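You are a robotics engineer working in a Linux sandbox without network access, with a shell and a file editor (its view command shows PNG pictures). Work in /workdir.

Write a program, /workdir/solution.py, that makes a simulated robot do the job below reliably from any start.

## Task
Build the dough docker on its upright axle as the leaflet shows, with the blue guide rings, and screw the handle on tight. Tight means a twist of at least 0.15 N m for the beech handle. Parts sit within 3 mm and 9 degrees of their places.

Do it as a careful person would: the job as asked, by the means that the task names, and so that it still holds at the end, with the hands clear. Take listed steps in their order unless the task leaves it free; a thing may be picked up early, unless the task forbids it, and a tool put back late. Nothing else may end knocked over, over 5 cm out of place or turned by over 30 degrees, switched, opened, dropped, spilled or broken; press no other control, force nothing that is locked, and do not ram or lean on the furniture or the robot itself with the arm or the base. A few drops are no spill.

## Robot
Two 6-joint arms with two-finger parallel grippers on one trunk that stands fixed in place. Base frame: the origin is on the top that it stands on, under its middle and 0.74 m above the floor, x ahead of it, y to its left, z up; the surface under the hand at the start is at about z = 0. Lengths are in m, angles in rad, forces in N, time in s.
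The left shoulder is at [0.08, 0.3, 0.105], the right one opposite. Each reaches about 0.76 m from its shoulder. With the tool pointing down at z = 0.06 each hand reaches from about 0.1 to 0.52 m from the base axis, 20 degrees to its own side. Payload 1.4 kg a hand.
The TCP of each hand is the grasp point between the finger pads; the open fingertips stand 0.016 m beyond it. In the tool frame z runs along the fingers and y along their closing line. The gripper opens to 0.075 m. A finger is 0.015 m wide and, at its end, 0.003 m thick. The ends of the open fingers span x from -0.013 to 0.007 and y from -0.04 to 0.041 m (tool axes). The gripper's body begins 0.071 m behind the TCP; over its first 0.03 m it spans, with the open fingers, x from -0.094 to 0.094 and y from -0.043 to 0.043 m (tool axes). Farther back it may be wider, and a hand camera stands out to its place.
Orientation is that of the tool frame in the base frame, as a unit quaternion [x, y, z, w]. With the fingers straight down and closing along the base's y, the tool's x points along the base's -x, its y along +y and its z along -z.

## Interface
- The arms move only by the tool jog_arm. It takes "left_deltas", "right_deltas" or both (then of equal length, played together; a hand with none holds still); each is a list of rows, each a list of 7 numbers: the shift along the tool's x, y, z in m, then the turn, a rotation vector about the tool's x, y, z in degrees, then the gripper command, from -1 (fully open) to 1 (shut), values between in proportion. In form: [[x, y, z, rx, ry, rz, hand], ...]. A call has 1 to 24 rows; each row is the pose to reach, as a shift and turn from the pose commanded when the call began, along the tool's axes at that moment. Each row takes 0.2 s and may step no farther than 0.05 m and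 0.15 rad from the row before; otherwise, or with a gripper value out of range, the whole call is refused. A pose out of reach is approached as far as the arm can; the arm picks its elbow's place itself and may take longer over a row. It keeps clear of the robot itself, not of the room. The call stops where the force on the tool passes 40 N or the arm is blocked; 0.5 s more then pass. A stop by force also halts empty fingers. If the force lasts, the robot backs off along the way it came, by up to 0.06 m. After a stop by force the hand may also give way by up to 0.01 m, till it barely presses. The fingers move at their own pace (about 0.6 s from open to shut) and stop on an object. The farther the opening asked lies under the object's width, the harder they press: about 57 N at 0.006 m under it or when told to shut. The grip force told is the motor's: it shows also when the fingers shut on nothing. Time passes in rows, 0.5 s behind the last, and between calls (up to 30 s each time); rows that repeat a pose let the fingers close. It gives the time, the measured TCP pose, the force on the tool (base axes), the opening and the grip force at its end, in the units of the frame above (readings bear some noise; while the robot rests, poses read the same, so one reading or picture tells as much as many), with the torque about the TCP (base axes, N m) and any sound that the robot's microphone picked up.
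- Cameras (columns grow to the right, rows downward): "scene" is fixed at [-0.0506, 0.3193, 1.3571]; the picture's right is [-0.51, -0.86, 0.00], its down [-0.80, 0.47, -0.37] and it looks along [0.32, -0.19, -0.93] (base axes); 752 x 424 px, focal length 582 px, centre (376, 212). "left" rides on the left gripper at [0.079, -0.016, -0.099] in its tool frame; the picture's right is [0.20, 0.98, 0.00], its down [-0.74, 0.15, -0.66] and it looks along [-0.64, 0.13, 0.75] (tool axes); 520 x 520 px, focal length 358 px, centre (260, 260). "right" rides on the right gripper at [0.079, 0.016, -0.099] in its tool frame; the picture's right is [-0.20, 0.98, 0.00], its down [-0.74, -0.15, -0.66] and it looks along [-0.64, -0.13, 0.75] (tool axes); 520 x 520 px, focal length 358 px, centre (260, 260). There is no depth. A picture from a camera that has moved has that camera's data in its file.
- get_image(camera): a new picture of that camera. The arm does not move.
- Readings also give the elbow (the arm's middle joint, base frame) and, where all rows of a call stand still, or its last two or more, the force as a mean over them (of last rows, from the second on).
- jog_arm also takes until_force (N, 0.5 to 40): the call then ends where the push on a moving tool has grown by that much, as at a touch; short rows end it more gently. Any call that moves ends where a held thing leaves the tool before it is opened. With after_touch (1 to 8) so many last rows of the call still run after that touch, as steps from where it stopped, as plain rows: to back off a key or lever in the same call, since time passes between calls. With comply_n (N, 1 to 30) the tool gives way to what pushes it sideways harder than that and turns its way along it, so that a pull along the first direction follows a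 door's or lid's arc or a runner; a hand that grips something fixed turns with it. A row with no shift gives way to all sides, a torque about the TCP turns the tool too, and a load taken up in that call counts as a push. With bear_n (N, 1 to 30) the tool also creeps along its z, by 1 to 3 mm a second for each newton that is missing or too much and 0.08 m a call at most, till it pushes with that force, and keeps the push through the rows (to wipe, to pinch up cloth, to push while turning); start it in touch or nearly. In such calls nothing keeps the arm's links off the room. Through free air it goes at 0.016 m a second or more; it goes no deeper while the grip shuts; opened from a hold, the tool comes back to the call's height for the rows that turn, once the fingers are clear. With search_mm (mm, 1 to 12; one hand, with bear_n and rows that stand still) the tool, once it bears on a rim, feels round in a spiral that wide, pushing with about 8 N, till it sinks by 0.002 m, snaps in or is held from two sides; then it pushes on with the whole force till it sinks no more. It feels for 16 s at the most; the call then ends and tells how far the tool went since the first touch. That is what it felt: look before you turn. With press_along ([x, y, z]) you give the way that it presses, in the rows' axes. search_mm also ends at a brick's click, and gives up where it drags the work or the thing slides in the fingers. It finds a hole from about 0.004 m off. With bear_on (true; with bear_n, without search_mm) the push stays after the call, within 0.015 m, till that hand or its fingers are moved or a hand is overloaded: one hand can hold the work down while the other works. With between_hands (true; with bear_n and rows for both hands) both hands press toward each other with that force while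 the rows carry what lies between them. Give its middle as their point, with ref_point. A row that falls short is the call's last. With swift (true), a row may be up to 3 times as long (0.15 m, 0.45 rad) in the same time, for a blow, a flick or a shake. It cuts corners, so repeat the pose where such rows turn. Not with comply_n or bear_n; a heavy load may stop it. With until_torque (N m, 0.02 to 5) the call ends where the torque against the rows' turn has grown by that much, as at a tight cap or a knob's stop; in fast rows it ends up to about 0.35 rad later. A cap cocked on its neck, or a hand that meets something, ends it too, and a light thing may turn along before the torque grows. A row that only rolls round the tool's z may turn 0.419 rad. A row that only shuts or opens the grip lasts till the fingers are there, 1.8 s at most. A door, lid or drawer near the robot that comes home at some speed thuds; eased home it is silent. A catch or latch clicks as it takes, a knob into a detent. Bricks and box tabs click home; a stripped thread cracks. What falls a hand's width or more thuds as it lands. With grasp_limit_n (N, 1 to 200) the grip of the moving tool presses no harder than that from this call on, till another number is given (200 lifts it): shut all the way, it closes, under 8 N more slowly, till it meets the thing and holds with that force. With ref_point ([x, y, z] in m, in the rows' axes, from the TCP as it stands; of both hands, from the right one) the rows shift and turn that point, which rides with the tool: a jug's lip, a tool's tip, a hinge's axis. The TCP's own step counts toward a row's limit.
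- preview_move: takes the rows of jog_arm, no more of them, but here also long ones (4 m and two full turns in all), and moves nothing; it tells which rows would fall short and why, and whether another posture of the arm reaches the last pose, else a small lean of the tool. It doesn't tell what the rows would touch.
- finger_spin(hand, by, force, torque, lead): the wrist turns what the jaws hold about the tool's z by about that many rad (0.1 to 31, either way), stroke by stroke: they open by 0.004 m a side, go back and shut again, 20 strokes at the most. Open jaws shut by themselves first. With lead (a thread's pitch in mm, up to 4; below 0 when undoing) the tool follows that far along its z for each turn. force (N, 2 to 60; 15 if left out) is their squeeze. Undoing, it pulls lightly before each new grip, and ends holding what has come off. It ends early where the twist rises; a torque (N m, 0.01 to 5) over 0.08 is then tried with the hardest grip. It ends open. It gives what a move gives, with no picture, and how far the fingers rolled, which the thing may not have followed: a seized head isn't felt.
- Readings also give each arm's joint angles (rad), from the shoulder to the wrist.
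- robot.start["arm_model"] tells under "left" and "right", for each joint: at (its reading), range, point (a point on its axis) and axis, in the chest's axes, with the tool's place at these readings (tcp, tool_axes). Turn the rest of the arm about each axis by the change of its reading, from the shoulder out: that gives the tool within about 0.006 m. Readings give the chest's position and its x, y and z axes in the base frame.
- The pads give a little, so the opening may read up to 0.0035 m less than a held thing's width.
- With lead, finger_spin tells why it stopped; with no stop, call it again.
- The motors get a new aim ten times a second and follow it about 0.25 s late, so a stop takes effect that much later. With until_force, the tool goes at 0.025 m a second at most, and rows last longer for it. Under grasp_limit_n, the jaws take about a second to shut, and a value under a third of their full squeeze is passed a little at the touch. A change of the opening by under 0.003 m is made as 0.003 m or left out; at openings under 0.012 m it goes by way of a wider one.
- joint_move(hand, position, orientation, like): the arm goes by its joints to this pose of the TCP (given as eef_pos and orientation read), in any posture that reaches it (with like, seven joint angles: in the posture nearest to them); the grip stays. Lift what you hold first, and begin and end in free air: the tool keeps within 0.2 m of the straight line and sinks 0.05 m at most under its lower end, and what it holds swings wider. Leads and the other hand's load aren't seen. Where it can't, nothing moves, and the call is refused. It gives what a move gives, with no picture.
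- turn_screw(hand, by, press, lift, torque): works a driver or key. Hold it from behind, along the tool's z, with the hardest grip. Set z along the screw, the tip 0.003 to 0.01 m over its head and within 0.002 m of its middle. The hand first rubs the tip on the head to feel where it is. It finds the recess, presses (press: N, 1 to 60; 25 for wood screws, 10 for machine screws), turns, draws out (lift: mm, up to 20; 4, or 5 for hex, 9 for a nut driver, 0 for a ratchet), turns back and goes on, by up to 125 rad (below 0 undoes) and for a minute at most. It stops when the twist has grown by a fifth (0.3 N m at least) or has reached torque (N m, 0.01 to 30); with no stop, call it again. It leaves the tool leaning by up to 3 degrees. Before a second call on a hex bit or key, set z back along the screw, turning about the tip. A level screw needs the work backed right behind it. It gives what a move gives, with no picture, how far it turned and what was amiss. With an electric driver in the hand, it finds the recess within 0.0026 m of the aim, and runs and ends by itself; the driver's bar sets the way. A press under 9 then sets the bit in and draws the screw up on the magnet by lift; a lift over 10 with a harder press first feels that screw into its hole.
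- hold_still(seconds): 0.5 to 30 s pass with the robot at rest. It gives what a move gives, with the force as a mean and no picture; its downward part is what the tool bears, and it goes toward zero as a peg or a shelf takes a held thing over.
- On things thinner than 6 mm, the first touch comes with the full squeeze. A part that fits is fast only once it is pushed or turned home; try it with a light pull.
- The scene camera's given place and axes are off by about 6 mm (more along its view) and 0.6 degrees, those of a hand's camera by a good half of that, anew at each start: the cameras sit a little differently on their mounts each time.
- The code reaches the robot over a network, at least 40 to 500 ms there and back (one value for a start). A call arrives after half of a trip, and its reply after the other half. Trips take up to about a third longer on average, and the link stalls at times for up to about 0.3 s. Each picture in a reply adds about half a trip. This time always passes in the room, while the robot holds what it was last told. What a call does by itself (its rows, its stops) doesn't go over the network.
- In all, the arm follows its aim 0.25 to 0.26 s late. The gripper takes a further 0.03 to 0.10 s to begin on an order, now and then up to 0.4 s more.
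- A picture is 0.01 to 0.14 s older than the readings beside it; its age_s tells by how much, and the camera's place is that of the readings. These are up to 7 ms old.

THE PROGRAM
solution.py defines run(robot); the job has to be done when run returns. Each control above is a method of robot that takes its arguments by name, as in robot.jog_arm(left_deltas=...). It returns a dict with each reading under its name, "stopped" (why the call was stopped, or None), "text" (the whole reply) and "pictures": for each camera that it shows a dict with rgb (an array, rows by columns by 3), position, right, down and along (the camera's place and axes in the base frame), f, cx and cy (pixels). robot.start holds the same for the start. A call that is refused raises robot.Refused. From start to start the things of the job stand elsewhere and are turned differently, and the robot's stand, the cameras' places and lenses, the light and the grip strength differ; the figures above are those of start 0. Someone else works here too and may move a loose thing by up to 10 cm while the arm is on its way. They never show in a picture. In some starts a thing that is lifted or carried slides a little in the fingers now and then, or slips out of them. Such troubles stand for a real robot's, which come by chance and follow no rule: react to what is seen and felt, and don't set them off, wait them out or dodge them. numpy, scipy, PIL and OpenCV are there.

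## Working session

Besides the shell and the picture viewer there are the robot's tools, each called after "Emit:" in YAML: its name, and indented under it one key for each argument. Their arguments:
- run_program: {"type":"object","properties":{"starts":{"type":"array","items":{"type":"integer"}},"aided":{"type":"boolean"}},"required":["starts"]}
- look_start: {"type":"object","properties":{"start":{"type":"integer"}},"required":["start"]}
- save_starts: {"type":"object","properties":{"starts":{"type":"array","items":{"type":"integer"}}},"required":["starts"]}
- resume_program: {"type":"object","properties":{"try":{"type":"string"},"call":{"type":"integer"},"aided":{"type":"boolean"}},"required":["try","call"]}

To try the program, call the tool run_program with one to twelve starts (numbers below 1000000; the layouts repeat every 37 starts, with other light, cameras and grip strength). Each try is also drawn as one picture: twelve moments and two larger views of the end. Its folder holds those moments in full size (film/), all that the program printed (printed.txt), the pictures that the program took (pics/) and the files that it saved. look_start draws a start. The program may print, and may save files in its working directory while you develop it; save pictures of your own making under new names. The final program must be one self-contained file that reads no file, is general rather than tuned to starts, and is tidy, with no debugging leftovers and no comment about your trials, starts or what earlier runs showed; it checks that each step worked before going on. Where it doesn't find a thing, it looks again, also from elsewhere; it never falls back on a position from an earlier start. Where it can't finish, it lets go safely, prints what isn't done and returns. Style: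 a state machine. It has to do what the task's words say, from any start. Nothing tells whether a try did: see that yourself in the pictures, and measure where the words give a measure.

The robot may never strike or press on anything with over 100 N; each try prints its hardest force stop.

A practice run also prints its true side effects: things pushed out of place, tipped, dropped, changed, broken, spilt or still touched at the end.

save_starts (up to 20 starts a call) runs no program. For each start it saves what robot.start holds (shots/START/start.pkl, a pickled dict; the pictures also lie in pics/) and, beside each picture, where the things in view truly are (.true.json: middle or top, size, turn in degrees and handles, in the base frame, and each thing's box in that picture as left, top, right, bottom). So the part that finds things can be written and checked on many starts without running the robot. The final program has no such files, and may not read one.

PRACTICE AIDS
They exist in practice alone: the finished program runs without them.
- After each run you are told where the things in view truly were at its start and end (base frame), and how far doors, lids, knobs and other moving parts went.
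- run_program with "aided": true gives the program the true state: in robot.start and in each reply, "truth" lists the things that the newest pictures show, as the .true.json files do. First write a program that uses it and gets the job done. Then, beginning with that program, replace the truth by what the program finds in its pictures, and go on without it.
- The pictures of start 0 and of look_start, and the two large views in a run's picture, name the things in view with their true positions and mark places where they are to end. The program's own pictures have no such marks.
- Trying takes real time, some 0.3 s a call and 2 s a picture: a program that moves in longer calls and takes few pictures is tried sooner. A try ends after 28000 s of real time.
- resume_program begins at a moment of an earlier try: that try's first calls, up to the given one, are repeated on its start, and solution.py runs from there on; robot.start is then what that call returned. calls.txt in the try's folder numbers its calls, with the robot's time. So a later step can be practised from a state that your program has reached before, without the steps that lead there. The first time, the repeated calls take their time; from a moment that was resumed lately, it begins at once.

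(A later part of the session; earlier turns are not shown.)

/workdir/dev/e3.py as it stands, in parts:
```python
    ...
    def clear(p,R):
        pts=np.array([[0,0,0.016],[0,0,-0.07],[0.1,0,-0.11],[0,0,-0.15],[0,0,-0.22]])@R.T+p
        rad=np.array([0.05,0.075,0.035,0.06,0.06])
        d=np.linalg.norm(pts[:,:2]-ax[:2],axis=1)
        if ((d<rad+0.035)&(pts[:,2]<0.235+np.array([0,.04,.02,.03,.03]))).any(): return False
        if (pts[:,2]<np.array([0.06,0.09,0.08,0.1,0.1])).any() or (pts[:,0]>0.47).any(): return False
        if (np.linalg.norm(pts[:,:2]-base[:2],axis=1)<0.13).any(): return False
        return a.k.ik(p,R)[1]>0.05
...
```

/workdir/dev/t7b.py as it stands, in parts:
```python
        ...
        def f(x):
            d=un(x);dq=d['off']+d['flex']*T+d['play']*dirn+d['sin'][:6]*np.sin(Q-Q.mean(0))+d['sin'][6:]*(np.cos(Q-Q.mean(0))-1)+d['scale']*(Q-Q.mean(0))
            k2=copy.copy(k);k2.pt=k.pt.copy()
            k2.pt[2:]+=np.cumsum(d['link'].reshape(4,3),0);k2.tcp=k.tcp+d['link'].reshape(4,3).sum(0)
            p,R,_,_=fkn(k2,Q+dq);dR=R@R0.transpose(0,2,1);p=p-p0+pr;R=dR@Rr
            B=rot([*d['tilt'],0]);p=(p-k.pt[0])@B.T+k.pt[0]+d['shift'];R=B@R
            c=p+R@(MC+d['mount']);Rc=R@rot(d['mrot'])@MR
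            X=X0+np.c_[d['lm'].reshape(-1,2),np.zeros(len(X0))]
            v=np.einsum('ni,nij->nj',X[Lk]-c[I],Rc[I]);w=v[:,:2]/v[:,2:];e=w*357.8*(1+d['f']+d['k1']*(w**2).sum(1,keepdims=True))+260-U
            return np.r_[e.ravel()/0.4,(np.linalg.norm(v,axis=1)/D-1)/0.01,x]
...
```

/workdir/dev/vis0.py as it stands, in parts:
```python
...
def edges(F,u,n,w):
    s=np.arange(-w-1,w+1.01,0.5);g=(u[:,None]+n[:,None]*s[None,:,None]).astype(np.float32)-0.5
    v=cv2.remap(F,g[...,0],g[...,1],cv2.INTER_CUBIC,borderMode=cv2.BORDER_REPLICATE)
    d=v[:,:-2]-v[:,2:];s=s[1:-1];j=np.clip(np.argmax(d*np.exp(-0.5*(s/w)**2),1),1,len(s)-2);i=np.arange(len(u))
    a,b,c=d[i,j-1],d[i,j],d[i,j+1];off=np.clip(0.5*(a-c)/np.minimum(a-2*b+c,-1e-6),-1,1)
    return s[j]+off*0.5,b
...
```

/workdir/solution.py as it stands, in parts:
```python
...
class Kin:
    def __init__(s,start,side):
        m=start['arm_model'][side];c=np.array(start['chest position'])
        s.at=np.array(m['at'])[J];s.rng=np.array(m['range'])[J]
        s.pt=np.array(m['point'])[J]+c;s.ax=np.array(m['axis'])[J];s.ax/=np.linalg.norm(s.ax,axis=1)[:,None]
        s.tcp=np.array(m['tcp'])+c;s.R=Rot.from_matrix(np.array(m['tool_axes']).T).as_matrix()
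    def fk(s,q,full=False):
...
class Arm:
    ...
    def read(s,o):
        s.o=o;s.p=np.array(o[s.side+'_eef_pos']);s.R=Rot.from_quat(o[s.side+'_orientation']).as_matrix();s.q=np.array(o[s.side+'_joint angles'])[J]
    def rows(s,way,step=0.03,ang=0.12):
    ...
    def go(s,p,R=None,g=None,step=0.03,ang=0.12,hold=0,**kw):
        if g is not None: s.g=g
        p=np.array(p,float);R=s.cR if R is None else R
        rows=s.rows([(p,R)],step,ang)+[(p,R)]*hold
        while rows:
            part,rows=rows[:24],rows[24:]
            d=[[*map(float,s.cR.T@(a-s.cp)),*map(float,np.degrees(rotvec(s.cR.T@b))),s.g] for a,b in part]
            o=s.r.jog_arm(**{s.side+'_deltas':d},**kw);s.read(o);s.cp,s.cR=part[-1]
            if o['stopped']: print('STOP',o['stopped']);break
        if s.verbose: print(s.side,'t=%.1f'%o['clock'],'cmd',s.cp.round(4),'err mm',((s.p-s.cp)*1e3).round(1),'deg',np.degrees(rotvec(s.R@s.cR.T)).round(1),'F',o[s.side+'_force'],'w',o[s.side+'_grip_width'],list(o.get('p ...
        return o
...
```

```bash
mkdir -p /workdir/dev/src; cd /workdir/dev; cat > src/1_base.py <<'E'
"""Builds the dough docker on its upright axle and screws its handle on.

The hand cameras find the parts and, from the same pictures, calibrate the arms. The wrists
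cannot point straight down as high as the axle's tip, so each part is gripped with a leaning
hand, and the handle is turned in strokes that swing the whole hand round the axle.
Poses are pairs (position, rotation matrix) in the base frame; lengths are in metres.
"""
from collections import namedtuple
from enum import Enum, auto

import cv2
import numpy as np
from scipy.optimize import least_squares
from scipy.spatial.transform import Rotation

UP = np.array([0.0, 0.0, 1.0])
DEG = np.pi / 180

# span is the width to grip, radius that of the outline which is measured in pictures, and
# feature the mix of red, green and blue in which the part stands out from its surroundings.
Disc = namedtuple("Disc", "span radius height colour feature")
DISCS = {
    "blue ring": Disc(0.056, 0.0278, 0.011, "blue", (-1, 0, 1)),
    "red ring": Disc(0.060, 0.0298, 0.011, "red", (1, -1.3, 0)),
    "wheel": Disc(0.054, 0.02065, 0.014, "white", (-0.3, 0, 1.3)),
    "spacer": Disc(0.024, 0.01195, 0.011, "dark", (-1, -0.3, 0)),
    "collar": Disc(0.021, 0.0105, 0.010, "brass", (0.7, 0.5, -1.9)),
}
STACK = ["blue ring", "wheel", "spacer", "wheel", "spacer", "wheel", "spacer", "wheel", "blue ring", "collar"]
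BORE = 0.0056
SEAT_Z, SHOULDER_Z, TIP_Z = 0.077, 0.198, 0.211
SHAFT_RADIUS, TIP_RADIUS = 0.005, 0.004
HANDLE_LENGTH, HANDLE_RADIUS, FERRULE_LENGTH = 0.072, 0.015, 0.010
LEAFLET_WIDTH, LEAFLET_DEPTH, LEAFLET_RUN, LEAFLET_HEIGHT = 0.42, 0.193, 0.134, 0.265

OPENING = 0.075
FINGER_CORNER = np.array([0.0065, 0.0, 0.016])


class Trouble(Exception):
    """A step cannot be done."""


def rot(vector):
    return Rotation.from_rotvec(vector).as_matrix()


def rotvec(matrix):
    return Rotation.from_matrix(matrix).as_rotvec()


def norm(vector):
    return np.linalg.norm(vector, axis=-1)


def unit(vector):
    return vector / np.maximum(norm(vector), 1e-12)[..., None]


def wrap(angle):
    return (angle + np.pi) % (2 * np.pi) - np.pi


def heading(yaw):
    return np.stack([np.cos(yaw), np.sin(yaw), np.zeros_like(yaw)], -1)


def azimuth(vector):
    return np.arctan2(vector[..., 1], vector[..., 0])


def circle(radius, z=0.0, count=12):
    return radius * heading(np.linspace(0, 2 * np.pi, count, endpoint=False)) + z * UP


def grid(*axes):
    return np.stack(np.meshgrid(*axes, indexing="ij"), -1).reshape(-1, len(axes))


def apply(matrix, vector):
    return np.einsum("...ij,...j->...i", matrix, vector)


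def leaning(yaw, lean):
    """The tool pointing down, leant towards the heading yaw, with its closing line level."""
    yaw, lean = np.broadcast_arrays(yaw, lean)
    return Rotation.from_euler("ZY", np.stack([yaw, -lean], -1)).as_matrix() @ np.diag([-1.0, 1.0, -1.0])


def turn_onto(start, end):
    """The least rotation that takes one unit vector to another."""
    axis = np.cross(start, end)
    return rot(unit(axis) * np.arctan2(norm(axis), start @ end))
E
cat > src/2_vision.py <<'E'


# ---------------------------------------------------------------- pictures

def ramp(value, zero, one):
    return np.clip((value - zero) / (one - zero), 0, 1)


class View:
    """One picture, with the calibrated place of its camera and a mask of what the robot hides."""

    def __init__(self, picture, camera):
        self.camera = camera
        self.rgb = picture["rgb"].astype(np.float32)
        self.f, self.centre = picture["f"], np.array([picture["cx"], picture["cy"]])
        axes = np.array([picture["right"], picture["down"], picture["along"]]).T
        self.reading = camera.reading(np.array(picture["position"]), rot(rotvec(axes)))
        self.size = np.array(self.rgb.shape[1::-1])
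        self.hidden = np.zeros(self.rgb.shape[:2], np.uint8)
        self.sightings = []
        self.update()

    def update(self):
        position, axes = self.camera.place(self.reading[None], self.camera.errors)
        self.position, self.axes = position[0], axes[0]

    def project(self, points):
        local = (points - self.position) @ self.axes
        return local[..., :2] / np.maximum(local[..., 2:], 1e-3) * self.f + self.centre

    def ray(self, pixel):
        flat = (pixel - self.centre) / self.f
        return unit(np.concatenate([flat, np.ones_like(flat[..., :1])], -1)) @ self.axes.T

    def at_height(self, pixel, z):
        ray = self.ray(pixel)
        return self.position + ray * (z - self.position[2]) / np.minimum(ray[..., 2:], -1e-3)

    def pixels(self, points):
        """Rows and columns of the points, and whether each lies in the free part of the picture."""
        pixel = self.project(points)
        index = np.clip(pixel, 0, self.size - 1).astype(int)
        where = index[..., 1], index[..., 0]
        return where, (pixel > 2).all(-1) & (pixel < self.size - 2).all(-1) & (self.hidden[where] == 0)

    def hide_spheres(self, centres, radii):
        depth = (centres - self.position) @ self.axes[:, 2]
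        for pixel, z, radius in zip(self.project(centres), depth, radii):
            if z > 1.5 * radius:
                cv2.circle(self.hidden, np.round(pixel).astype(int).tolist(), int(self.f * radius / z), 1, -1)

    def classify(self):
        """Rates each pixel for each colour, measured against the wood of the table top."""
        logs = np.log(cv2.GaussianBlur(self.rgb, (0, 0), 0.6) + 4)
        red, green, blue = logs.transpose(2, 0, 1)
        tones = np.stack([logs.mean(2), red - blue, green - (red + blue) / 2], -1)
        where, free = self.pixels(grid(np.arange(0.1, 0.55, 0.01), np.arange(-0.4, 0.7, 0.01), [0.0]))
        wood = tones[where][free]
        wood = wood[(wood[:, 1] > 0.22) & (wood[:, 1] < 0.7)]
        if len(wood) > 150 or (self.camera.wood is None and len(wood)):
            self.camera.wood = np.median(wood, 0)
        if self.camera.wood is None:
            self.camera.wood = np.median(tones, (0, 1))
        light, warm, lime = (tones - self.camera.wood).transpose(2, 0, 1)
        grey = ramp(warm, -0.08, -0.18) * ramp(warm, -0.75, -0.6)
        colours = {
            "table": ramp(abs(warm), 0.16, 0.09) * ramp(abs(lime), 0.09, 0.05) * ramp(light, -0.8, -0.55),
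            "blue": ramp(warm, -0.55, -0.85),
            "red": ramp(lime, -0.18, -0.36),
            "white": grey * ramp(light, -0.02, 0.16),
            "paper": grey * ramp(light, -0.55, -0.3),
            "grey": grey,
            "dark": ramp(light, -0.3, -0.6) * ramp(warm, 0.1, -0.05) * ramp(warm, -0.8, -0.6),
            "brass": ramp(warm + 2 * lime, 0.3, 0.6) * ramp(lime, -0.02, 0.04),
            "beech": ramp(warm, 0.05, 0.13) * ramp(warm, 0.6, 0.45) * ramp(abs(lime), 0.14, 0.08),
        }
        self.colours = {name: (255 * value).astype(np.uint8) for name, value in colours.items()}

    def share(self, colour, points):
        """The mean rating for a colour over the visible points, and the share that is visible."""
        where, free = self.pixels(points)
        return (self.colours[colour][where] * free).sum(-1) / 255 / np.maximum(free.sum(-1), 1), free.mean(-1)


def profiles(image, pixels, normals, offsets):
    places = (pixels[:, None] + normals[:, None] * offsets[:, None] - 0.5).astype(np.float32)
    return cv2.remap(image, places[..., 0], places[..., 1], cv2.INTER_CUBIC, borderMode=cv2.BORDER_REPLICATE)


def find_edges(image, pixels, normals, reach):
    """Offset and strength of the best edge on each normal: a fall, or in colour pictures any change."""
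    offsets = np.arange(-reach - 1, reach + 1.01, 0.5)
    values = profiles(image, pixels, normals, offsets)
    fall, offsets = values[:, :-2] - values[:, 2:], offsets[1:-1]
    if fall.ndim == 3:
        fall = norm(fall)
    best = np.clip(np.argmax(fall * np.exp(-0.5 * (offsets / reach) ** 2), 1), 1, len(offsets) - 2)
    before, peak, after = (fall[np.arange(len(best)), best + step] for step in (-1, 0, 1))
    shift = np.clip(0.5 * (before - after) / np.minimum(before - 2 * peak + after, -1e-6), -1, 1)
    return offsets[best] + 0.5 * shift, peak


def outward(view, points, tangents, away):
    """Picture normals of a curve in space, signed like the directions 'away'."""
    pixels = view.project(points)
    along = unit(view.project(points + 1e-4 * tangents) - pixels)
    normals = np.stack([along[:, 1], -along[:, 0]], 1)
    return normals * np.sign((normals * (view.project(points + 1e-4 * away) - pixels)).sum(1))[:, None]


def silhouette(view, points, count=72):
    """Evenly spaced points on the outline of a convex body, with their outward picture normals."""
    pixels = view.project(points)
    hull = cv2.convexHull(pixels.astype(np.float32), returnPoints=False)[:, 0]
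    hull = np.append(hull, hull[0])
    run = np.append(0, np.cumsum(norm(np.diff(pixels[hull], axis=0))))
    steps = np.linspace(0, run[-1], count, endpoint=False)
    points = np.stack([np.interp(steps, run, points[hull, i]) for i in range(3)], 1)
    return points, outward(view, points, unit(np.roll(points, -1, 0) - np.roll(points, 1, 0)), points - points.mean(0))


def disc_outline(view, kind, centre, axis):
    """The edges by which a disc is measured: a wheel's upper face and bore, otherwise the silhouette."""
    disc, frame = DISCS[kind], turn_onto(UP, axis)
    if kind == "wheel":
        away = np.vstack([circle(1, count=60), -circle(1, count=24)]) @ frame.T
        radii = np.repeat([disc.radius, -BORE], [60, 24])[:, None]
        points = centre + away * radii + axis * disc.height / 2
        return points, outward(view, points, np.cross(axis, away), away)
    rims = [circle(disc.radius - inset, side * (disc.height / 2 - 0.001 + inset), 60)
            for side in (1, -1) for inset in (0, 0.001)]
    return silhouette(view, centre + np.vstack(rims) @ frame.T)


Fit = namedtuple("Fit", "centre axis quality")


def fit_outline(view, image, outline, centre, axis, moves, reaches=(4, 2.5, 1.5, 1.5)):
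    """Moves a body till its outline lies on the picture's edges.

    Each row of moves is one standard deviation of a shift and a turn that the body may make.
    The quality is the share of the visible outline that ends on a clear edge.
    """
    amounts, start, start_axis = np.zeros(len(moves)), centre, axis
    for reach in reaches:
        points, normals = outline(centre, axis)
        free = view.pixels(points)[1]
        if free.mean() < 0.3:
            return Fit(centre, axis, 0.0)
        points, normals = points[free], normals[free]
        pixels = view.project(points)
        offsets, strength = find_edges(image, pixels, normals, reach)
        moved = points + 1e-3 * (moves[:, None, :3] + np.cross(moves[:, None, 3:], points - centre))
        slopes = 1e3 * ((view.project(moved) - pixels) * normals).sum(-1).T
        weights = trust = np.clip(strength / max(np.median(strength), 3.0), 0, 1.2) ** 2
        for _ in range(5):
            weighted = slopes.T * weights
            step = np.linalg.solve(weighted @ slopes + np.eye(len(moves)), weighted @ offsets - amounts)
            misses = offsets - slopes @ step
            weights = trust / (1 + (misses / (0.3 * reach)) ** 2)
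        amounts += step
        centre, axis = start + amounts @ moves[:, :3], rot(amounts @ moves[:, 3:]) @ start_axis
    return Fit(centre, axis, float(np.mean((abs(misses) < 0.8) & (strength > 5))))


def fit_disc(view, kind, centre, axis, moves, **options):
    image = view.rgb @ np.float32(DISCS[kind].feature)
    return fit_outline(view, image, lambda *pose: disc_outline(view, kind, *pose), centre, axis, moves, **options)


Sighting = namedtuple("Sighting", "view kind z pixel distance")


def sight_discs(view):
    """Finds the discs that lie flat on the table."""
    found = []
    for kind, disc in DISCS.items():
        mask = ((view.colours[disc.colour] > 110) & (view.hidden == 0)).astype(np.uint8)
        mask = cv2.morphologyEx(mask, cv2.MORPH_CLOSE, np.ones((3, 3), np.uint8))
        for blob in cv2.findContours(mask, cv2.RETR_EXTERNAL, cv2.CHAIN_APPROX_SIMPLE)[0]:
            if len(blob) < 5:
                continue
            moments = cv2.moments(cv2.convexHull(blob))
            if moments["m00"] < 8:
                continue
            pixel = np.array([moments["m10"], moments["m01"]]) / moments["m00"] + 0.5
            sighting = sight_disc(view, kind, pixel, moments["m00"])
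            if sighting and all(norm(sighting.pixel - other.pixel) > 3 for other in found):
                found.append(sighting)
    return found


def sight_disc(view, kind, pixel, area):
    """Checks a blob for the size, outline and surroundings of a disc on the table."""
    disc = DISCS[kind]
    if view.ray(pixel)[2] > -0.25:
        return None
    centre = view.at_height(pixel, disc.height * (0.8 if kind == "wheel" else 0.5))
    centre[2] = disc.height / 2
    points = disc_outline(view, kind, centre, UP)[0]
    outline = view.project(points).astype(np.float32)
    if not 0.3 < area / cv2.contourArea(cv2.convexHull(outline)) < 2.6 or view.pixels(points)[1].mean() < 0.85:
        return None
    distance, width = norm(centre - view.position), np.ptp(outline, axis=0).max()
    moves = np.hstack([np.diag([0.01, 0.01, 0.05 * distance]) @ turn_onto(UP, view.ray(pixel)).T, np.zeros((3, 3))])
    fit = fit_disc(view, kind, centre, UP, moves, reaches=(2 + round(width / 10), 2 + round(width / 40), 1.5, 1.5))
    pixel, ranged = view.project(fit.centre), norm(fit.centre - view.position)
    around = view.share("table", centre * [1, 1, 0] + circle(disc.span / 2 + 0.012, count=24))[0]
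    inside = view.share(disc.colour, fit.centre + circle(0.75 * disc.radius, 0.4 * disc.height))[0]
    if fit.quality > 0.6 and abs(np.log(ranged / distance)) < 0.16 and around > 0.45 and inside > 0.35:
        return Sighting(view, kind, disc.height / 2, pixel, ranged)
    return None


def match(views, template, places):
    """Rates places (x, y, yaw) on the table by how well the views show a template's coloured points."""
    turns, total = rot(places[:, 2:] * UP), np.zeros(len(places))
    for view in views:
        rating, visible = np.ones(len(places)), np.ones(len(places), bool)
        for colour, points in template:
            share, seen = view.share(colour, points @ turns.transpose(0, 2, 1) + places[:, None] * [1, 1, 0])
            rating, visible = rating * (0.03 + share), visible & (seen > 0.45)
        total += visible * (rating ** (1 / len(template)) - 0.45)
    return total


def best_match(views, template, places, step):
    """The best of the places, refined on ever finer grids round it, and its rating."""
    best = places[np.argmax(match(views, template, places))]
    for scale in (0.5, 0.2, 0.08):
        places = best + grid(*[np.arange(-2, 3)] * 3) * step * scale
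        ratings = match(views, template, places)
        best = places[ratings > ratings.max() - 0.003].mean(0)
    return best, ratings.max()


def on_leaflet(across, rises):
    """Points on a leaflet's face, from the middle of its front edge, with x pointing to its back."""
    return np.array([[LEAFLET_RUN * rise, y, LEAFLET_HEIGHT * rise] for y in across for rise in rises])


STAND = [("dark", np.vstack([circle(0.022, 0.05, 8), circle(0.026, 0.02, 8)])),
         ("dark", circle(0.036, 0.005, 8)),
         ("beech", circle(0.006, 0.058, 4)),
         ("grey", circle(0.009, SEAT_Z - 0.002, 6)),
         ("table", circle(0.08, 0.0, 12))]
LEAFLET = [("paper", on_leaflet(np.linspace(-0.19, 0.19, 9), [0.04])),
           ("paper", on_leaflet([-0.2, -0.1, 0, 0.1, 0.2], [0.35, 0.65, 0.95])),
           ("table", grid([-0.02], np.linspace(-0.2, 0.2, 9), [0.0])),
           ("table", grid([0.0, 0.03], [-0.235, 0.235], [0.0]))]
HANDLE = [("beech", grid([-0.015, -0.005, 0.005, 0.015, 0.025, 0.032], [-0.009, 0, 0.009], [0.019])),
          ("grey", np.array([[-0.032, y, z] for y, z in [(0, 0.029), (-0.01, 0.025), (0.01, 0.025)]])),
          ("table", np.vstack([grid([-0.03, -0.01, 0.01, 0.03], [-0.021, 0.021], [0.015]),
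                               grid([-0.048, 0.048], [-0.007, 0.007], [0.015])]))]


def sight_handle(view, avoid):
    """Finds the lying handle: its middle and its heading from the ferrule, or None."""
    mask = cv2.morphologyEx(((view.colours["beech"] > 128) & (view.hidden == 0)).astype(np.uint8),
                            cv2.MORPH_OPEN, np.ones((3, 3), np.uint8))
    best, best_rating = None, 0.2
    _, _, stats, middles = cv2.connectedComponentsWithStats(mask)
    for area, pixel in zip(stats[1:, cv2.CC_STAT_AREA], middles[1:]):
        centre = view.at_height(pixel, HANDLE_RADIUS)
        size = area * (norm(centre - view.position) / view.f) ** 2
        if view.ray(pixel)[2] > -0.3 or not 3e-4 < size < 4e-3 or (avoid is not None and norm(centre[:2] - avoid) < 0.06):
            continue
        shifts = np.arange(-0.012, 0.013, 0.004)
        places = grid(shifts + centre[0], shifts + centre[1], np.arange(0, 360, 12) * DEG)
        place, rating = best_match([view], HANDLE, places, np.array([0.004, 0.004, 10 * DEG]))
        if rating > best_rating:
            best, best_rating = place, rating
    return best
E
cat > src/3_arm.py <<'E'


# ---------------------------------------------------------------- cameras and arms

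class SceneCamera:
    """The fixed camera; its errors are a small shift and turn."""

    spread = np.array([0.006] * 3 + [0.6 * DEG] * 3)

    def __init__(self):
        self.errors, self.wood = np.zeros(6), None

    def reading(self, position, axes):
        return np.append(position, rotvec(axes))

    def place(self, readings, errors):
        return readings[:, :3] + errors[:3], rot(errors[3:]) @ rot(readings[:, 3:])


class Linkage:
    """An arm's kinematics in angles of its own: azimuth, three pitches, wrist swing and roll."""

    def __init__(self, model, chest):
        joints = [0, 1, 3, 4, 5, 6]
        points, axes = np.array(model["point"])[joints] + chest, unit(np.array(model["axis"])[joints])
        tcp, tool = np.array(model["tcp"]) + chest, rot(rotvec(np.array(model["tool_axes"]).T))
        wrist = points[5] + axes[5] * ((points[4] - points[5]) @ axes[5])
        self.base = points[0] * [1, 1, 0]
        self.shoulder = np.array([norm(points[1, :2] - self.base[:2]), points[1, 2]])
        self.lengths = norm(np.diff([points[1], points[2], points[3], wrist], axis=0))
        self.wrist = tool.T @ (wrist - tcp)
        angles = self.angles(tcp, tool)
        side = np.cross(UP, heading(angles[0]))
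        senses = np.sign((axes * [UP, side, side, side, heading(angles[0]), -tool[:, 2]]).sum(1))
        ranges = np.array(model["range"])[joints] - np.array(model["at"])[joints, None]
        self.low, self.high = np.sort(angles[:, None] + senses[:, None] * ranges).T

    def angles(self, position, rotation):
        """The angles for a pose, or NaN where it is too far."""
        wrist = position + rotation @ self.wrist - self.base
        turn = azimuth(wrist)
        local = np.swapaxes(rot(turn[..., None] * UP), -1, -2) @ rotation * [-1, 1, -1]
        pitch = np.pi + np.arctan2(local[..., 0, 2], local[..., 2, 2])
        swing, roll = -np.arcsin(np.clip(local[..., 1, 2], -1, 1)), np.arctan2(local[..., 1, 0], local[..., 1, 1])
        upper, fore, hand = self.lengths
        out = norm(wrist[..., :2]) - self.shoulder[0] - hand * np.sin(pitch)
        up = wrist[..., 2] - self.shoulder[1] - hand * np.cos(pitch)
        cosine = (out ** 2 + up ** 2 - upper ** 2 - fore ** 2) / (2 * upper * fore)
        elbow = np.arccos(np.where(abs(cosine) < 1, cosine, np.nan))
        lift = np.arctan2(out, up) - np.arctan2(fore * np.sin(elbow), upper + fore * np.cos(elbow))
        return np.stack([turn, lift, elbow, pitch - lift - elbow, swing, roll], -1)

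    def chain(self, angles):
        """The tool's pose, and the shoulder, elbow, forearm's end and wrist."""
        out, pitches = heading(angles[..., 0])[..., None, :], np.cumsum(angles[..., 1:4], -1)[..., None]
        links = self.lengths[:, None] * (out * np.sin(pitches) + UP * np.cos(pitches))
        shoulder = self.base + out * self.shoulder[0] + UP * self.shoulder[1]
        points = np.cumsum(np.concatenate([shoulder, links], -2), -2)
        euler = np.stack([pitches[..., 2, 0] - np.pi, angles[..., 4], angles[..., 5]], -1)
        rotation = rot(angles[..., :1] * UP) @ Rotation.from_euler("YXZ", euler).as_matrix() * [-1, 1, -1]
        return points[..., 3, :] - rotation @ self.wrist, rotation, points

    def margin(self, angles):
        """How far the angles are from the nearest joint limit or a stretched elbow."""
        room = np.minimum(angles - self.low, self.high - angles).min(-1)
        return np.nan_to_num(np.minimum(room, angles[..., 2] - 0.3), nan=-1.0)


# Spheres (x, y, z, radius) in the tool frame; a finger's y counts from its inner face.
FINGER_SPHERES = np.array([[0.004, 0.001, 0.0135, 0.003], [-0.004, 0.001, 0.013, 0.0035], [-0.003, 0.0, 0.0, 0.008],
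                           [-0.01, 0.0, -0.018, 0.014], [-0.013, 0.006, -0.043, 0.02], [-0.05, 0.012, -0.048, 0.017],
                           [-0.08, 0.02, -0.054, 0.014]])
HAND_SPHERES = np.array([[x, y, -0.082, 0.022] for x in (-0.012, -0.045, -0.078) for y in (-0.03, 0.0, 0.03)]
                        + [[-0.044, 0, -0.12, 0.034], [-0.044, 0, -0.16, 0.034], [0.01, 0, -0.12, 0.01],
                           [0.035, 0, -0.118, 0.01], [0.06, 0, -0.116, 0.012]])
FINGER_HULL = np.array([[-0.046, 0, -0.055], [-0.021, 0, -0.004], [-0.007, 0, 0.016], [0.007, 0, 0.016],
                        [0.007, 0.003, 0.016], [0.007, 0.025, -0.05], [0.007, 0.025, -0.066], [0.007, 0, -0.066]])
# The open fingertips as the left hand's camera sees them from its nominal mount.
FINGERTIP_OUTLINES = [np.array([[114.4, 235.8], [121.6, 228.9], [155.0, 190.4], [161.8, 191.5], [161.1, 217.8], [153.9, 259.4]]),
                      np.array([[342.2, 289.9], [346.8, 249.2], [356.4, 227.2], [363.4, 226.8], [392.8, 273.2]])]
MOUNT = np.array([0.07893, -0.01638, -0.0996])
MOUNT_AXES = np.array([[0.204, 0.979, 0.0], [-0.7385, 0.1538, -0.6565], [-0.6427, 0.1339, 0.7543]]).T


class Arm:
    """One arm with its camera. All poses that go in or out are true ones, not the motors' readings."""

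    # Errors: joint offsets, sag, play of the first joint, the foot's shift and tilt, the camera's mount.
    spread = np.array([1.0 * DEG] * 3 + [2.5 * DEG] * 3 + [2 * DEG] * 4 + [0.15 * DEG] + [0.008] * 3
                      + [0.5 * DEG] * 2 + [0.003] * 3 + [0.35 * DEG] * 3)

    def __init__(self, robot, side):
        self.robot, self.side = robot, side
        self.links = Linkage(robot.start["arm_model"][side], np.array(robot.start["chest position"]))
        self.base = self.links.base
        self.mirror = np.array([1.0, 1.0 if side == "left" else -1.0, 1.0])
        self.mount = MOUNT * self.mirror
        self.mount_axes = rot(rotvec(self.mirror[:, None] * MOUNT_AXES * self.mirror[[1, 0, 2]]))
        self.errors, self.wood, self.fingertips = np.zeros(len(self.spread)), None, None
        self.offsets, self.play, self.read_angles = [], 0.0, None
        self.opening, self.load = OPENING, np.zeros((0, 4))
        self.take(robot.start)
        self.aim, self.trim = self.read, np.zeros(6)

    # -- what the arm and its camera really do

    def take(self, reply):
        self.read = np.array(reply[self.side + "_eef_pos"]), Rotation.from_quat(reply[self.side + "_orientation"]).as_matrix()
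        self.force, self.moment = np.array(reply[self.side + "_force"]), np.array(reply[self.side + "_moment"])
        self.width = reply[self.side + "_grip_width"]
        angles = self.links.angles(*self.read)
        if self.read_angles is not None:
            self.play = float(np.clip(self.play + (angles[0] - self.read_angles[0]) / (0.3 * DEG), -1, 1))
        self.read_angles = angles

    def reading(self, position, axes):
        """The joint angles behind a picture's camera place, which reads a little off the TCP's."""
        rotation = axes @ self.mount_axes.T
        position = position - rotation @ self.mount
        self.offsets.append(position - self.read[0])
        return np.append(self.links.angles(position, rotation), self.play)

    def bent(self, readings, errors):
        """The true tool poses for rows of read angles and play."""
        angles = readings[..., :6].copy()
        position, rotation, points = self.links.chain(angles)
        levers = (position + rotation @ [-0.04, 0, -0.1])[..., None, :] - points
        out = heading(angles[..., 0])[..., None, :]
        sag = np.concatenate([(levers * out).sum(-1)[..., :3], (levers * np.cross(UP, out)).sum(-1)[..., 3:]], -1)
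        angles += errors[:6]
        angles[..., 1:5] += errors[6:10] * sag
        angles[..., 0] += errors[10] * readings[..., 6]
        position, rotation, _ = self.links.chain(angles)
        tilt = rot([*errors[14:16], 0])
        return (position - self.base) @ tilt.T + self.base + errors[11:14], tilt @ rotation

    def camera_in_tool(self, errors):
        return self.mount + errors[16:19], rot(errors[19:22]) @ self.mount_axes

    def place(self, readings, errors):
        position, rotation = self.bent(readings, errors)
        mount, axes = self.camera_in_tool(errors)
        return position + rotation @ mount, rotation @ axes

    def true(self, position, rotation, play=0.0):
        angles = self.links.angles(position + np.mean(self.offsets or [np.zeros(3)], 0), rotation)
        return self.bent(np.concatenate([angles, np.full_like(angles[..., :1], play)], -1), self.errors)

    @property
    def pose(self):
        return self.true(*self.read, self.play)

    def as_read(self, position, rotation):
        """What the motors read at true poses; NaN where these are out of reach."""
        read = position, rotation
        for _ in range(2):
            reachable = np.isfinite(self.links.angles(*read)).all(-1)[..., None]
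            usable = np.where(reachable, read[0], self.read[0]), np.where(reachable[..., None], read[1], self.read[1])
            true = self.true(*usable)
            read = usable[0] + position - true[0], rotation @ np.swapaxes(true[1], -1, -2) @ usable[1]
        return read

    def angles(self, position, rotation):
        return self.links.angles(*self.as_read(position, rotation))

    def spheres(self, angles, opening=None, load=None):
        """Centres and radii of spheres round the hand with its load, and after these round the arm."""
        opening, load = self.opening if opening is None else opening, self.load if load is None else load
        fingers = [(FINGER_SPHERES + [0, opening / 2, 0, 0]) * [1, side, 1, 1] for side in (1, -1)]
        local = np.vstack([load, *fingers, HAND_SPHERES, [*(self.mount * [1.1, 1.1, 1.1]), 0.023]])
        position, rotation = self.bent(np.concatenate([angles, np.zeros_like(angles[..., :1])], -1), self.errors)
        hand = position[..., None, :] + local[:, :3] @ np.swapaxes(rotation, -1, -2)
        points = self.links.chain(angles)[2] + self.errors[11:14]
        shoulder, elbow, end, wrist = np.moveaxis(points, -2, 0)
        motor = wrist + 0.065 * np.cross(wrist - end, np.cross(UP, heading(angles[..., 0]))) / self.links.lengths[2]
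        arm = [motor, wrist, end] + [end + (elbow - end) * t for t in (0.25, 0.5, 0.75, 1.0)]
        arm += [elbow + (shoulder - elbow) * t for t in (0.2, 0.4, 0.6, 0.8, 1.0)]
        radii = np.append(local[:, 3], [0.04, 0.04, 0.045, 0.035, 0.035, 0.04, 0.06, 0.05, 0.04, 0.04, 0.04, 0.05])
        return np.concatenate([hand, np.stack(arm, -2)], -2), radii

    def hide_fingers(self, view):
        position, rotation = self.bent(view.reading, self.errors)
        for side in (1, -1):
            hull = view.project(position + (FINGER_HULL + [0, self.width / 2, 0]) * [1, side, 1] @ rotation.T)
            cv2.fillConvexPoly(view.hidden, cv2.convexHull(np.round(hull).astype(np.int32)), 1)
        view.hidden[405:] = 1
        view.hidden = cv2.dilate(view.hidden, np.ones((5, 5) if self.fingertips is not None else (41, 41), np.uint8))

    def find_fingertips(self, views):
        """Measures where the open fingertips stand in the pictures, which fixes the camera's mount."""
        image = np.percentile([view.rgb[..., 0] for view in views], 75, axis=0).astype(np.float32)
        image = image if self.side == "left" else image[:, ::-1].copy()
        found = []
        for outline, side in zip(FINGERTIP_OUTLINES, (-1, 1)):
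            counts = (norm(np.diff(outline, axis=0)) / 2).astype(int)
            pixels = np.vstack([a + (b - a) * (np.arange(n)[:, None] + 0.5) / n for a, b, n in zip(outline, outline[1:], counts)])
            normals = np.repeat(unit(np.diff(outline, axis=0))[:, ::-1] * [1, -1], counts, 0)
            shifts = grid(np.arange(-26.0, 27), np.arange(-26.0, 27))
            inner, outer = ((pixels + shifts[:, None] + step * normals).astype(int) for step in (-2, 2))
            contrast = np.log((image[outer[..., 1], outer[..., 0]] + 5) / (image[inner[..., 1], inner[..., 0]] + 5))
            shift = shifts[np.tanh(3 * contrast).sum(1).argmax()]
            for reach in (3, 2, 2):
                offsets, strength = find_edges(-image, pixels + shift, normals, reach)
                weighted = normals.T * np.clip(strength, 0.01, 20) / (1 + offsets ** 2)
                shift = shift + np.linalg.solve(weighted @ normals, weighted @ offsets)
            point = np.array([0.003, side * OPENING / 2, 0.012]) * self.mirror
            local = (point - self.mount) @ self.mount_axes
            found.append((point, local[:2] / local[2] + shift * self.mirror[[1, 0]] / views[0].f))
        self.fingertips = [np.array(column) for column in zip(*found)]

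    # -- moving

    def send(self, poses, **options):
        """Plays poses, given as the motors read them, one a row. Tells why it was stopped, if it was."""
        grip = float(np.clip(1 - 2 * self.opening / OPENING, -1, 1))
        for first in range(0, len(poses), 24):
            batch, (position, rotation) = poses[first:first + 24], self.aim
            rows = [[*(rotation.T @ (p - position)).tolist(), *(rotvec(rotation.T @ r) / DEG).tolist(), grip] for p, r in batch]
            reply = self.robot.jog_arm(**{self.side + "_deltas": rows}, **options)
            self.take(reply)
            self.aim = batch[-1]
            if reply["stopped"] or norm(self.aim[0] - self.read[0]) > 0.025:
                self.aim, self.trim = self.read, np.zeros(6)
                dbg("STOPPED", self.side, reply["stopped"], self.force)  #DBG
                return reply["stopped"] or "fell short"
        return None

    def follow(self, poses, step=0.03, turn=0.11, rest=0, **options):
        """Moves through read poses, by at most step and turn a row, and rests some rows at the last."""
        poses = [self.aim, *poses]
        costs = [max(norm(b[0] - a[0]) / step, norm(rotvec(b[1] @ a[1].T)) / turn, 1e-6) for a, b in zip(poses, poses[1:])]
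        run, rows = np.append(0, np.cumsum(costs)), []
        for at in np.linspace(0, run[-1], int(np.ceil(run[-1])) + 1)[1:]:
            index = min(np.searchsorted(run, at), len(costs)) - 1
            (p, r), (next_p, next_r), part = poses[index], poses[index + 1], (at - run[index]) / costs[index]
            rows.append((p + (next_p - p) * part, rot(rotvec(next_r @ r.T) * part) @ r))
        return self.send(rows + rows[-1:] * rest, **options)

    def move(self, *poses, **options):
        """Moves in straight lines through true poses, keeping the trim against the joints' friction."""
        reads = [self.as_read(*pose) for pose in poses]
        return self.follow([(p + self.trim[:3], rot(self.trim[3:]) @ r) for p, r in reads], **options)

    def settle(self, pose, within=0.0008, tries=5, weights=(1, 1, 1), limit=0.008):
        """Trims the aim till the tool has really got to a pose. Tells whether it has."""
        for attempt in range(tries + 1):
            position, rotation = self.pose
            miss, twist = (pose[0] - position) * weights, rotvec(pose[1] @ rotation.T)
            if norm(miss) < within and norm(twist) < 1.5 * DEG:
                return True
            if attempt < tries:
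                self.trim = np.clip(self.trim + np.append(0.85 * miss, 0.4 * twist), *np.outer([-1, 1], [limit] * 3 + [0.04] * 3))
                self.move(pose)
        return False

    def grip(self, opening, **options):
        self.opening = opening
        self.send([self.aim] * 3, **options)
E
cat > src/4_world.py <<'E'


# ---------------------------------------------------------------- what is known of the table

class Thing:
    """A disc on the table."""

    def __init__(self, kind, xy):
        self.kind, self.xy, self.sightings, self.present = kind, xy, [], True

    @property
    def centre(self):
        return np.append(self.xy, DISCS[self.kind].height / 2)


def capsule(points, start, end, radius):
    start, line = np.array(start), np.subtract(end, start)
    along = np.clip((points - start) @ line / (line @ line), 0, 1)
    return norm(points - start - along[..., None] * line) - radius


def column(across, z, top):
    """Distance to something that stands on the table, from the level distance to its side."""
    return np.hypot(np.maximum(across, 0), np.maximum(z - top, 0)) + np.minimum(np.maximum(across, z - top), 0)


def box(x, y, half_x, half_y):
    return column(abs(x) - half_x, abs(y), half_y)


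class World:
    """Takes pictures, and keeps the map of the table and the calibration that follow from them."""

    CELL, CORNER, CELLS = 0.01, np.array([-0.2, -0.8]), (100, 180)

    def __init__(self, robot):
        self.robot, self.scene = robot, SceneCamera()
        self.arms = [Arm(robot, "left"), Arm(robot, "right")]
        self.views, self.things, self.leaflets = [], [], []
        self.stand = self.axle = self.handle = self.clutter = None
        self.axle_top = TIP_Z

    def view(self, picture, camera):
        view = View(picture, camera)
        for arm in self.arms:
            centres, radii = arm.spheres(arm.read_angles)
            if arm is camera:
                arm.hide_fingers(view)
                centres, radii = centres[-5:], radii[-5:]
            view.hide_spheres(centres, radii)
        view.classify()
        return view

    def picture(self, camera):
        name = "scene" if camera is self.scene else camera.side
        return self.view(self.robot.get_image(camera=name)["pictures"][name], camera)

    def look(self, camera):
        """Takes a picture and enters the discs that it shows."""
        view = self.picture(camera)
        self.enter(view)
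        return view

    def enter(self, view):
        view.sightings = sight_discs(view)
        self.views.append(view)
        self.assign(view.sightings, 6)

    def assign(self, sightings, gate):
        """Gives each sighting to the thing that it lies within gate pixels of, or to a new one."""
        for sighting in sightings:
            view = sighting.view
            rivals = [(norm(view.project(thing.centre) - sighting.pixel), index) for index, thing in enumerate(self.things)
                      if thing.present and thing.kind == sighting.kind and all(s.view is not view for s in thing.sightings)]
            miss, index = min(rivals, default=(np.inf, None))
            if miss > (min(gate, 16) if view.camera is self.scene else gate):
                self.things.append(Thing(sighting.kind, view.at_height(sighting.pixel, sighting.z)[:2]))
                index = -1
            self.things[index].sightings.append(sighting)

    def calibrate(self):
        """Sorts all sightings so far into things afresh, with gates that narrow as the cameras agree."""
        sightings = sorted((s for view in self.views for s in view.sightings), key=lambda s: s.distance)
        for gate in (30, 12, 5):
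            self.things = []
            self.assign(sightings, gate)
            self.adjust(softness=gate / 5)

    def adjust(self, softness=1.0):
        """Bundle adjustment of the arms' and cameras' errors and the things' places."""
        things = [thing for thing in self.things if len(thing.sightings) > 1]
        cameras = [*self.arms, self.scene]
        ends = np.cumsum([len(camera.spread) for camera in cameras])
        groups = []
        for camera in cameras:
            seen = [(index, s) for index, thing in enumerate(things) for s in thing.sightings if s.view.camera is camera]
            groups.append([np.array(column) for column in zip(*[
                (index, s.view.reading, s.z, (s.pixel - s.view.centre) / s.view.f, s.distance, s.view.f,
                 0.005 + 0.3 * s.distance / s.view.f / DISCS[s.kind].radius) for index, s in seen])])

        def misses(values):
            *errors, places = np.split(values, ends)
            rows = [values[:ends[-1]]]
            for camera, scaled, group in zip(cameras, errors, groups):
                if group:
                    index, readings, z, flat, distance, f, vagueness = group
                    position, axes = camera.place(readings, scaled * camera.spread)
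                    points = np.column_stack([places.reshape(-1, 2)[index] / 100, z])
                    local = np.einsum("ni,nij->nj", points - position, axes)
                    miss = np.column_stack([(local[:, :2] / local[:, 2:] - flat) * f[:, None] / 0.6,
                                            (norm(local) / distance - 1) / vagueness]) / softness
                    rows.append((miss / (1 + (miss ** 2).sum(1, keepdims=True) / 6) ** 0.42).ravel())
                if camera is not self.scene and camera.fingertips is not None:
                    mount, axes = camera.camera_in_tool(scaled * camera.spread)
                    local = (camera.fingertips[0] - mount) @ axes
                    rows.append((local[:, :2] / local[:, 2:] - camera.fingertips[1]).ravel() / 0.0007)
            return np.concatenate(rows)

        start = np.concatenate([camera.errors / camera.spread for camera in cameras] + [100 * thing.xy for thing in things])
        *errors, places = np.split(least_squares(misses, start, max_nfev=15, ftol=1e-4).x, ends)
        for camera, scaled in zip(cameras, errors):
            camera.errors = scaled * camera.spread
        for view in self.views:
            view.update()
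        for thing in self.things:
            first = thing.sightings[0]
            thing.xy = first.view.at_height(first.pixel, first.z)[:2]
        for thing, xy in zip(things, places.reshape(-1, 2) / 100):
            thing.xy = xy

    def find_fixtures(self):
        """Finds the axle's stand and the leaflets, which stand tall among the parts."""
        places = grid(np.arange(0.1, 0.65, 0.01), np.arange(-0.6, 0.75, 0.01), [0.0])
        place, rating = best_match(self.views, STAND, places, np.array([0.01, 0.01, 0]))
        self.stand = place[:2] if rating > 0.2 else None
        dbg("stand", place, rating)  #DBG
        places = grid(np.arange(0.1, 0.8, 0.025), np.arange(-0.8, 0.8, 0.03), np.arange(-80, 81, 8) * DEG)
        self.leaflets = []
        while len(self.leaflets) < 2:
            place, rating = best_match(self.views, LEAFLET, places, np.array([0.025, 0.03, 8 * DEG]))
            dbg("leaflet", place, rating)  #DBG
            if rating < 0.2:
                break
            self.leaflets.append(place)
            places = places[norm(places[:, :2] - place[:2]) > LEAFLET_WIDTH]

    def find_clutter(self):
        """Maps the distance to the nearest patch that is neither bare table nor a known thing."""
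        cells = grid(np.arange(self.CELLS[0]), np.arange(self.CELLS[1])) * self.CELL + self.CORNER
        points, bare, seen = np.column_stack([cells, np.zeros(len(cells))]), 0, 0
        for view in self.views:
            share, visible = view.share("table", points[:, None])
            weight = visible * np.clip(-unit(points - view.position)[:, 2], 0, 1) ** 2
            bare, seen = bare + share * weight, seen + weight
        free = (bare > 0.3 * seen) & (bare > 0.08)
        known = [(thing.xy, DISCS[thing.kind].span / 2 + 0.025) for thing in self.things] + [(self.stand, 0.11)]
        for xy, radius in known + ([(self.handle[:2], 0.065)] if self.handle is not None else []):
            free |= norm(cells - xy) < radius
        free = cv2.medianBlur(free.reshape(self.CELLS).astype(np.uint8), 3)
        self.clutter = (cv2.distanceTransform(free, cv2.DIST_L2, 5) - 1) * self.CELL

    def distances(self, points, but=()):
        """Distance of points from what stands on the table; 'but' lists what is left out."""
        x, y, z = np.moveaxis(points, -1, 0)
        found = [column(np.hypot(x, y) - 0.048, z, 0.07), column(np.hypot(x, y) - 0.04, z, 0.13),
                 capsule(points, [0, 0, 0.1], [-0.17, 0, 0.55], 0.026)]
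        if "table" not in but:
            found.append(z)
        for arm in self.arms:
            found += [column(np.hypot(x - arm.base[0], y - arm.base[1]) - 0.042, z, 0.08),
                      column(box(x - arm.base[0], y - arm.base[1], 0.04, 0.105), z, 0.008)]
        for leaflet in self.leaflets:
            local = (points - leaflet * [1, 1, 0]) @ rot(leaflet[2] * UP)
            face = local @ unit(np.array([-LEAFLET_HEIGHT, 0, LEAFLET_RUN]))
            block = column(box(local[..., 0] - LEAFLET_DEPTH / 2, local[..., 1], LEAFLET_DEPTH / 2, LEAFLET_WIDTH / 2), z, LEAFLET_HEIGHT)
            found.append(np.maximum(face, block) - 0.004)
        if self.stand is not None:
            across = norm(points[..., :2] - self.stand)
            found += [column(across - 0.039, z, 0.05), column(across - 0.058, z, 0.006)]
            if "axle" not in but:
                found += [column(across - 0.029, z, SHOULDER_Z - 0.01), column(across - HANDLE_RADIUS, z, self.axle_top)]
        for thing in self.things:
            if thing.present and not any(thing is other for other in but):
                found.append(column(norm(points[..., :2] - thing.xy) - DISCS[thing.kind].span / 2, z, DISCS[thing.kind].height))
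        if self.handle is not None and "handle" not in but:
            middle, half = np.append(self.handle[:2], HANDLE_RADIUS), 0.026 * heading(self.handle[2])
            found.append(capsule(points, middle - half, middle + half, HANDLE_RADIUS))
        if self.clutter is not None:
            cell = np.clip(np.round((points[..., :2] - self.CORNER) / self.CELL), 0, np.array(self.CELLS) - 1).astype(int)
            mapped = np.minimum.reduce(found[:3]) > 0.04
            found.append(np.where(mapped, np.maximum(column(self.clutter[cell[..., 0], cell[..., 1]], z, 0.045), 0) + 0.004, 1.0))
        return np.minimum.reduce(found)

    def clearance(self, arm, angles, but=(), **hand):
        """The least gap round an arm at rows of angles; negative where it collides or cannot reach."""
        reachable = arm.links.margin(angles) > 0.02
        gaps = np.full(len(angles), -1.0)
        if reachable.any():
            centres, radii = arm.spheres(angles[reachable], **hand)
            gap = (self.distances(centres[:, :-3], but) - radii[:-3]).min(1)
            other = self.arms[arm is self.arms[0]]
            other_centres, other_radii = other.spheres(other.read_angles)
            apart = norm(centres[:, :, None] - other_centres[-24::2]) - radii[:, None] - other_radii[-24::2] - 0.03
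            folded = norm(centres[:, :-12, None] - centres[:, None, -6:]) - radii[:-12, None] - radii[-6:]
            gaps[reachable] = np.minimum.reduce([gap, apart.min((1, 2)), folded.min((1, 2)) + 0.005])
        return gaps
E
cat > build.py <<'E'
import glob,sys,re
mode=sys.argv[1] if len(sys.argv)>1 else 'debug'
src=''.join(open(f).read() for f in sorted(glob.glob('/workdir/dev/src/*.py')))
if mode=='final':
    src=''.join(l for l in src.splitlines(True) if not l.rstrip().endswith('#DBG'))
    open('/workdir/solution.py','w').write(src)
else:
    extra=open('/workdir/dev/debug_tail.py').read()
    open('/workdir/dev/sol.py','w').write(src+extra)
    if mode!='lib': open('/workdir/solution.py','w').write(src+extra+''.join(open(f).read() for f in sys.argv[2:]))
E
cat > debug_tail.py <<'E'


import pickle, traceback, time
np.set_printoptions(precision=4, suppress=True, linewidth=200)
_out = []
_log = []
def dbg(*a):
    _out.append('[%d] ' % len(_log) + ' '.join(('%.4f' % x if isinstance(x, float) else str(x)) for x in a))
    if DBG_PRINT: print(_out[-1])
DBG_PRINT = False
class Logged:
    def __init__(s, robot):
        s.r = robot; s.start = robot.start; s.Refused = robot.Refused; _log.clear(); _out.clear(); _log.append(('start', {}, robot.start))
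    def __getattr__(s, n):
        f = getattr(s.r, n)
        def g(**k):
            o = f(**k); _log.append((n, k, o))
            if 'sound' in o.get('text', '') or 'heard' in o.get('text', ''): dbg('SOUND', [l for l in o['text'].splitlines() if 'sound' in l or 'heard' in l])
            return o
        return g
_run = globals().get('run')
def run(robot):
    try:
        (globals().get('experiment') or _run)(Logged(robot))
    except Exception:
        dbg(traceback.format_exc()); print('CRASH', traceback.format_exc()[-400:])
    finally:
        pickle.dump(_log, open('log.pkl', 'wb')); open('out.txt', 'w').write('\n'.join(_out) + '\n')
E
python3 build.py lib; cat > t13.py <<'E'
import pickle,time,sol
from sol import *
sol.DBG_PRINT=True
class R: pass
for run in ['006_start0','006_start37','006_start74']:
    L=pickle.load(open(f'../runs/{run}/log.pkl','rb'));r=R();r.start=L[0][2];w=World(r);a=w.arms[0];t=time.time()
    if run=='006_start0':
        for x in w.arms: print(x.links.lengths,x.links.wrist,x.links.low,x.links.high,x.links.chain(x.read_angles)[0]-x.read[0])
    w.enter(w.view(r.start['pictures']['scene'],w.scene))
    for n,k,o in L[1:25]:
        if n=='jog_arm': a.take(o)
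        else: w.enter(w.view(o['pictures']['left'],a))
    print('t',time.time()-t,[len(v.sightings) for v in w.views])
    a.find_fingertips(w.views[1:]);w.calibrate();print('t',time.time()-t);print((a.errors/a.spread).round(1),a.errors[16:19]*1e3)
    T=np.array([x['centre'] for x in r.start['truth']])
    for th in w.things:
        e=th.xy-T[norm(T[:,:2]-th.xy).argmin(),:2]
        print((th.kind,len(th.sightings),(e*1e3).round(1).tolist(),round(float(np.mean([norm(s.view.project(th.centre)-s.pixel) for s in th.sightings])),2)),end=' ')
    print();w.find_fixtures();print('t',time.time()-t)
    print([None if (h:=sight_handle(v,w.stand)) is None else (h*[1e3,1e3,1/DEG]).round(0).tolist() for v in w.views],time.time()-t)
E
python3 t13.py
```

```text
[0.2641 0.2522 0.074 ] [-0.0439  0.     -0.1663] [-3.0193 -1.536  -0.2051 -1.2957 -1.5358 -2.0596] [2.5833 2.0594 2.8143 1.7761 1.536  2.0594] [-0.  0.  0.]
[0.264  0.2523 0.074 ] [-0.044   0.     -0.1664] [-2.583  -1.5362 -0.2048 -1.2959 -1.5358 -2.0595] [3.0195 2.0592 2.8146 1.7759 1.5359 2.0594] [0. 0. 0.]
t 1.0479662418365479 [10, 4, 5, 4, 5, 2, 5, 3, 6, 3, 3, 4, 4]
t 1.5219449996948242
[-0.  -0.6  0.2  0.6 -0.   0.   0.1  0.4  0.2 -1.3 -0.7  0.3 -0.3 -0.2  0.7 -0.8  0.8 -0.2  0.1  0.1  1.1  0.1] [ 2.2981 -0.5416  0.3537]
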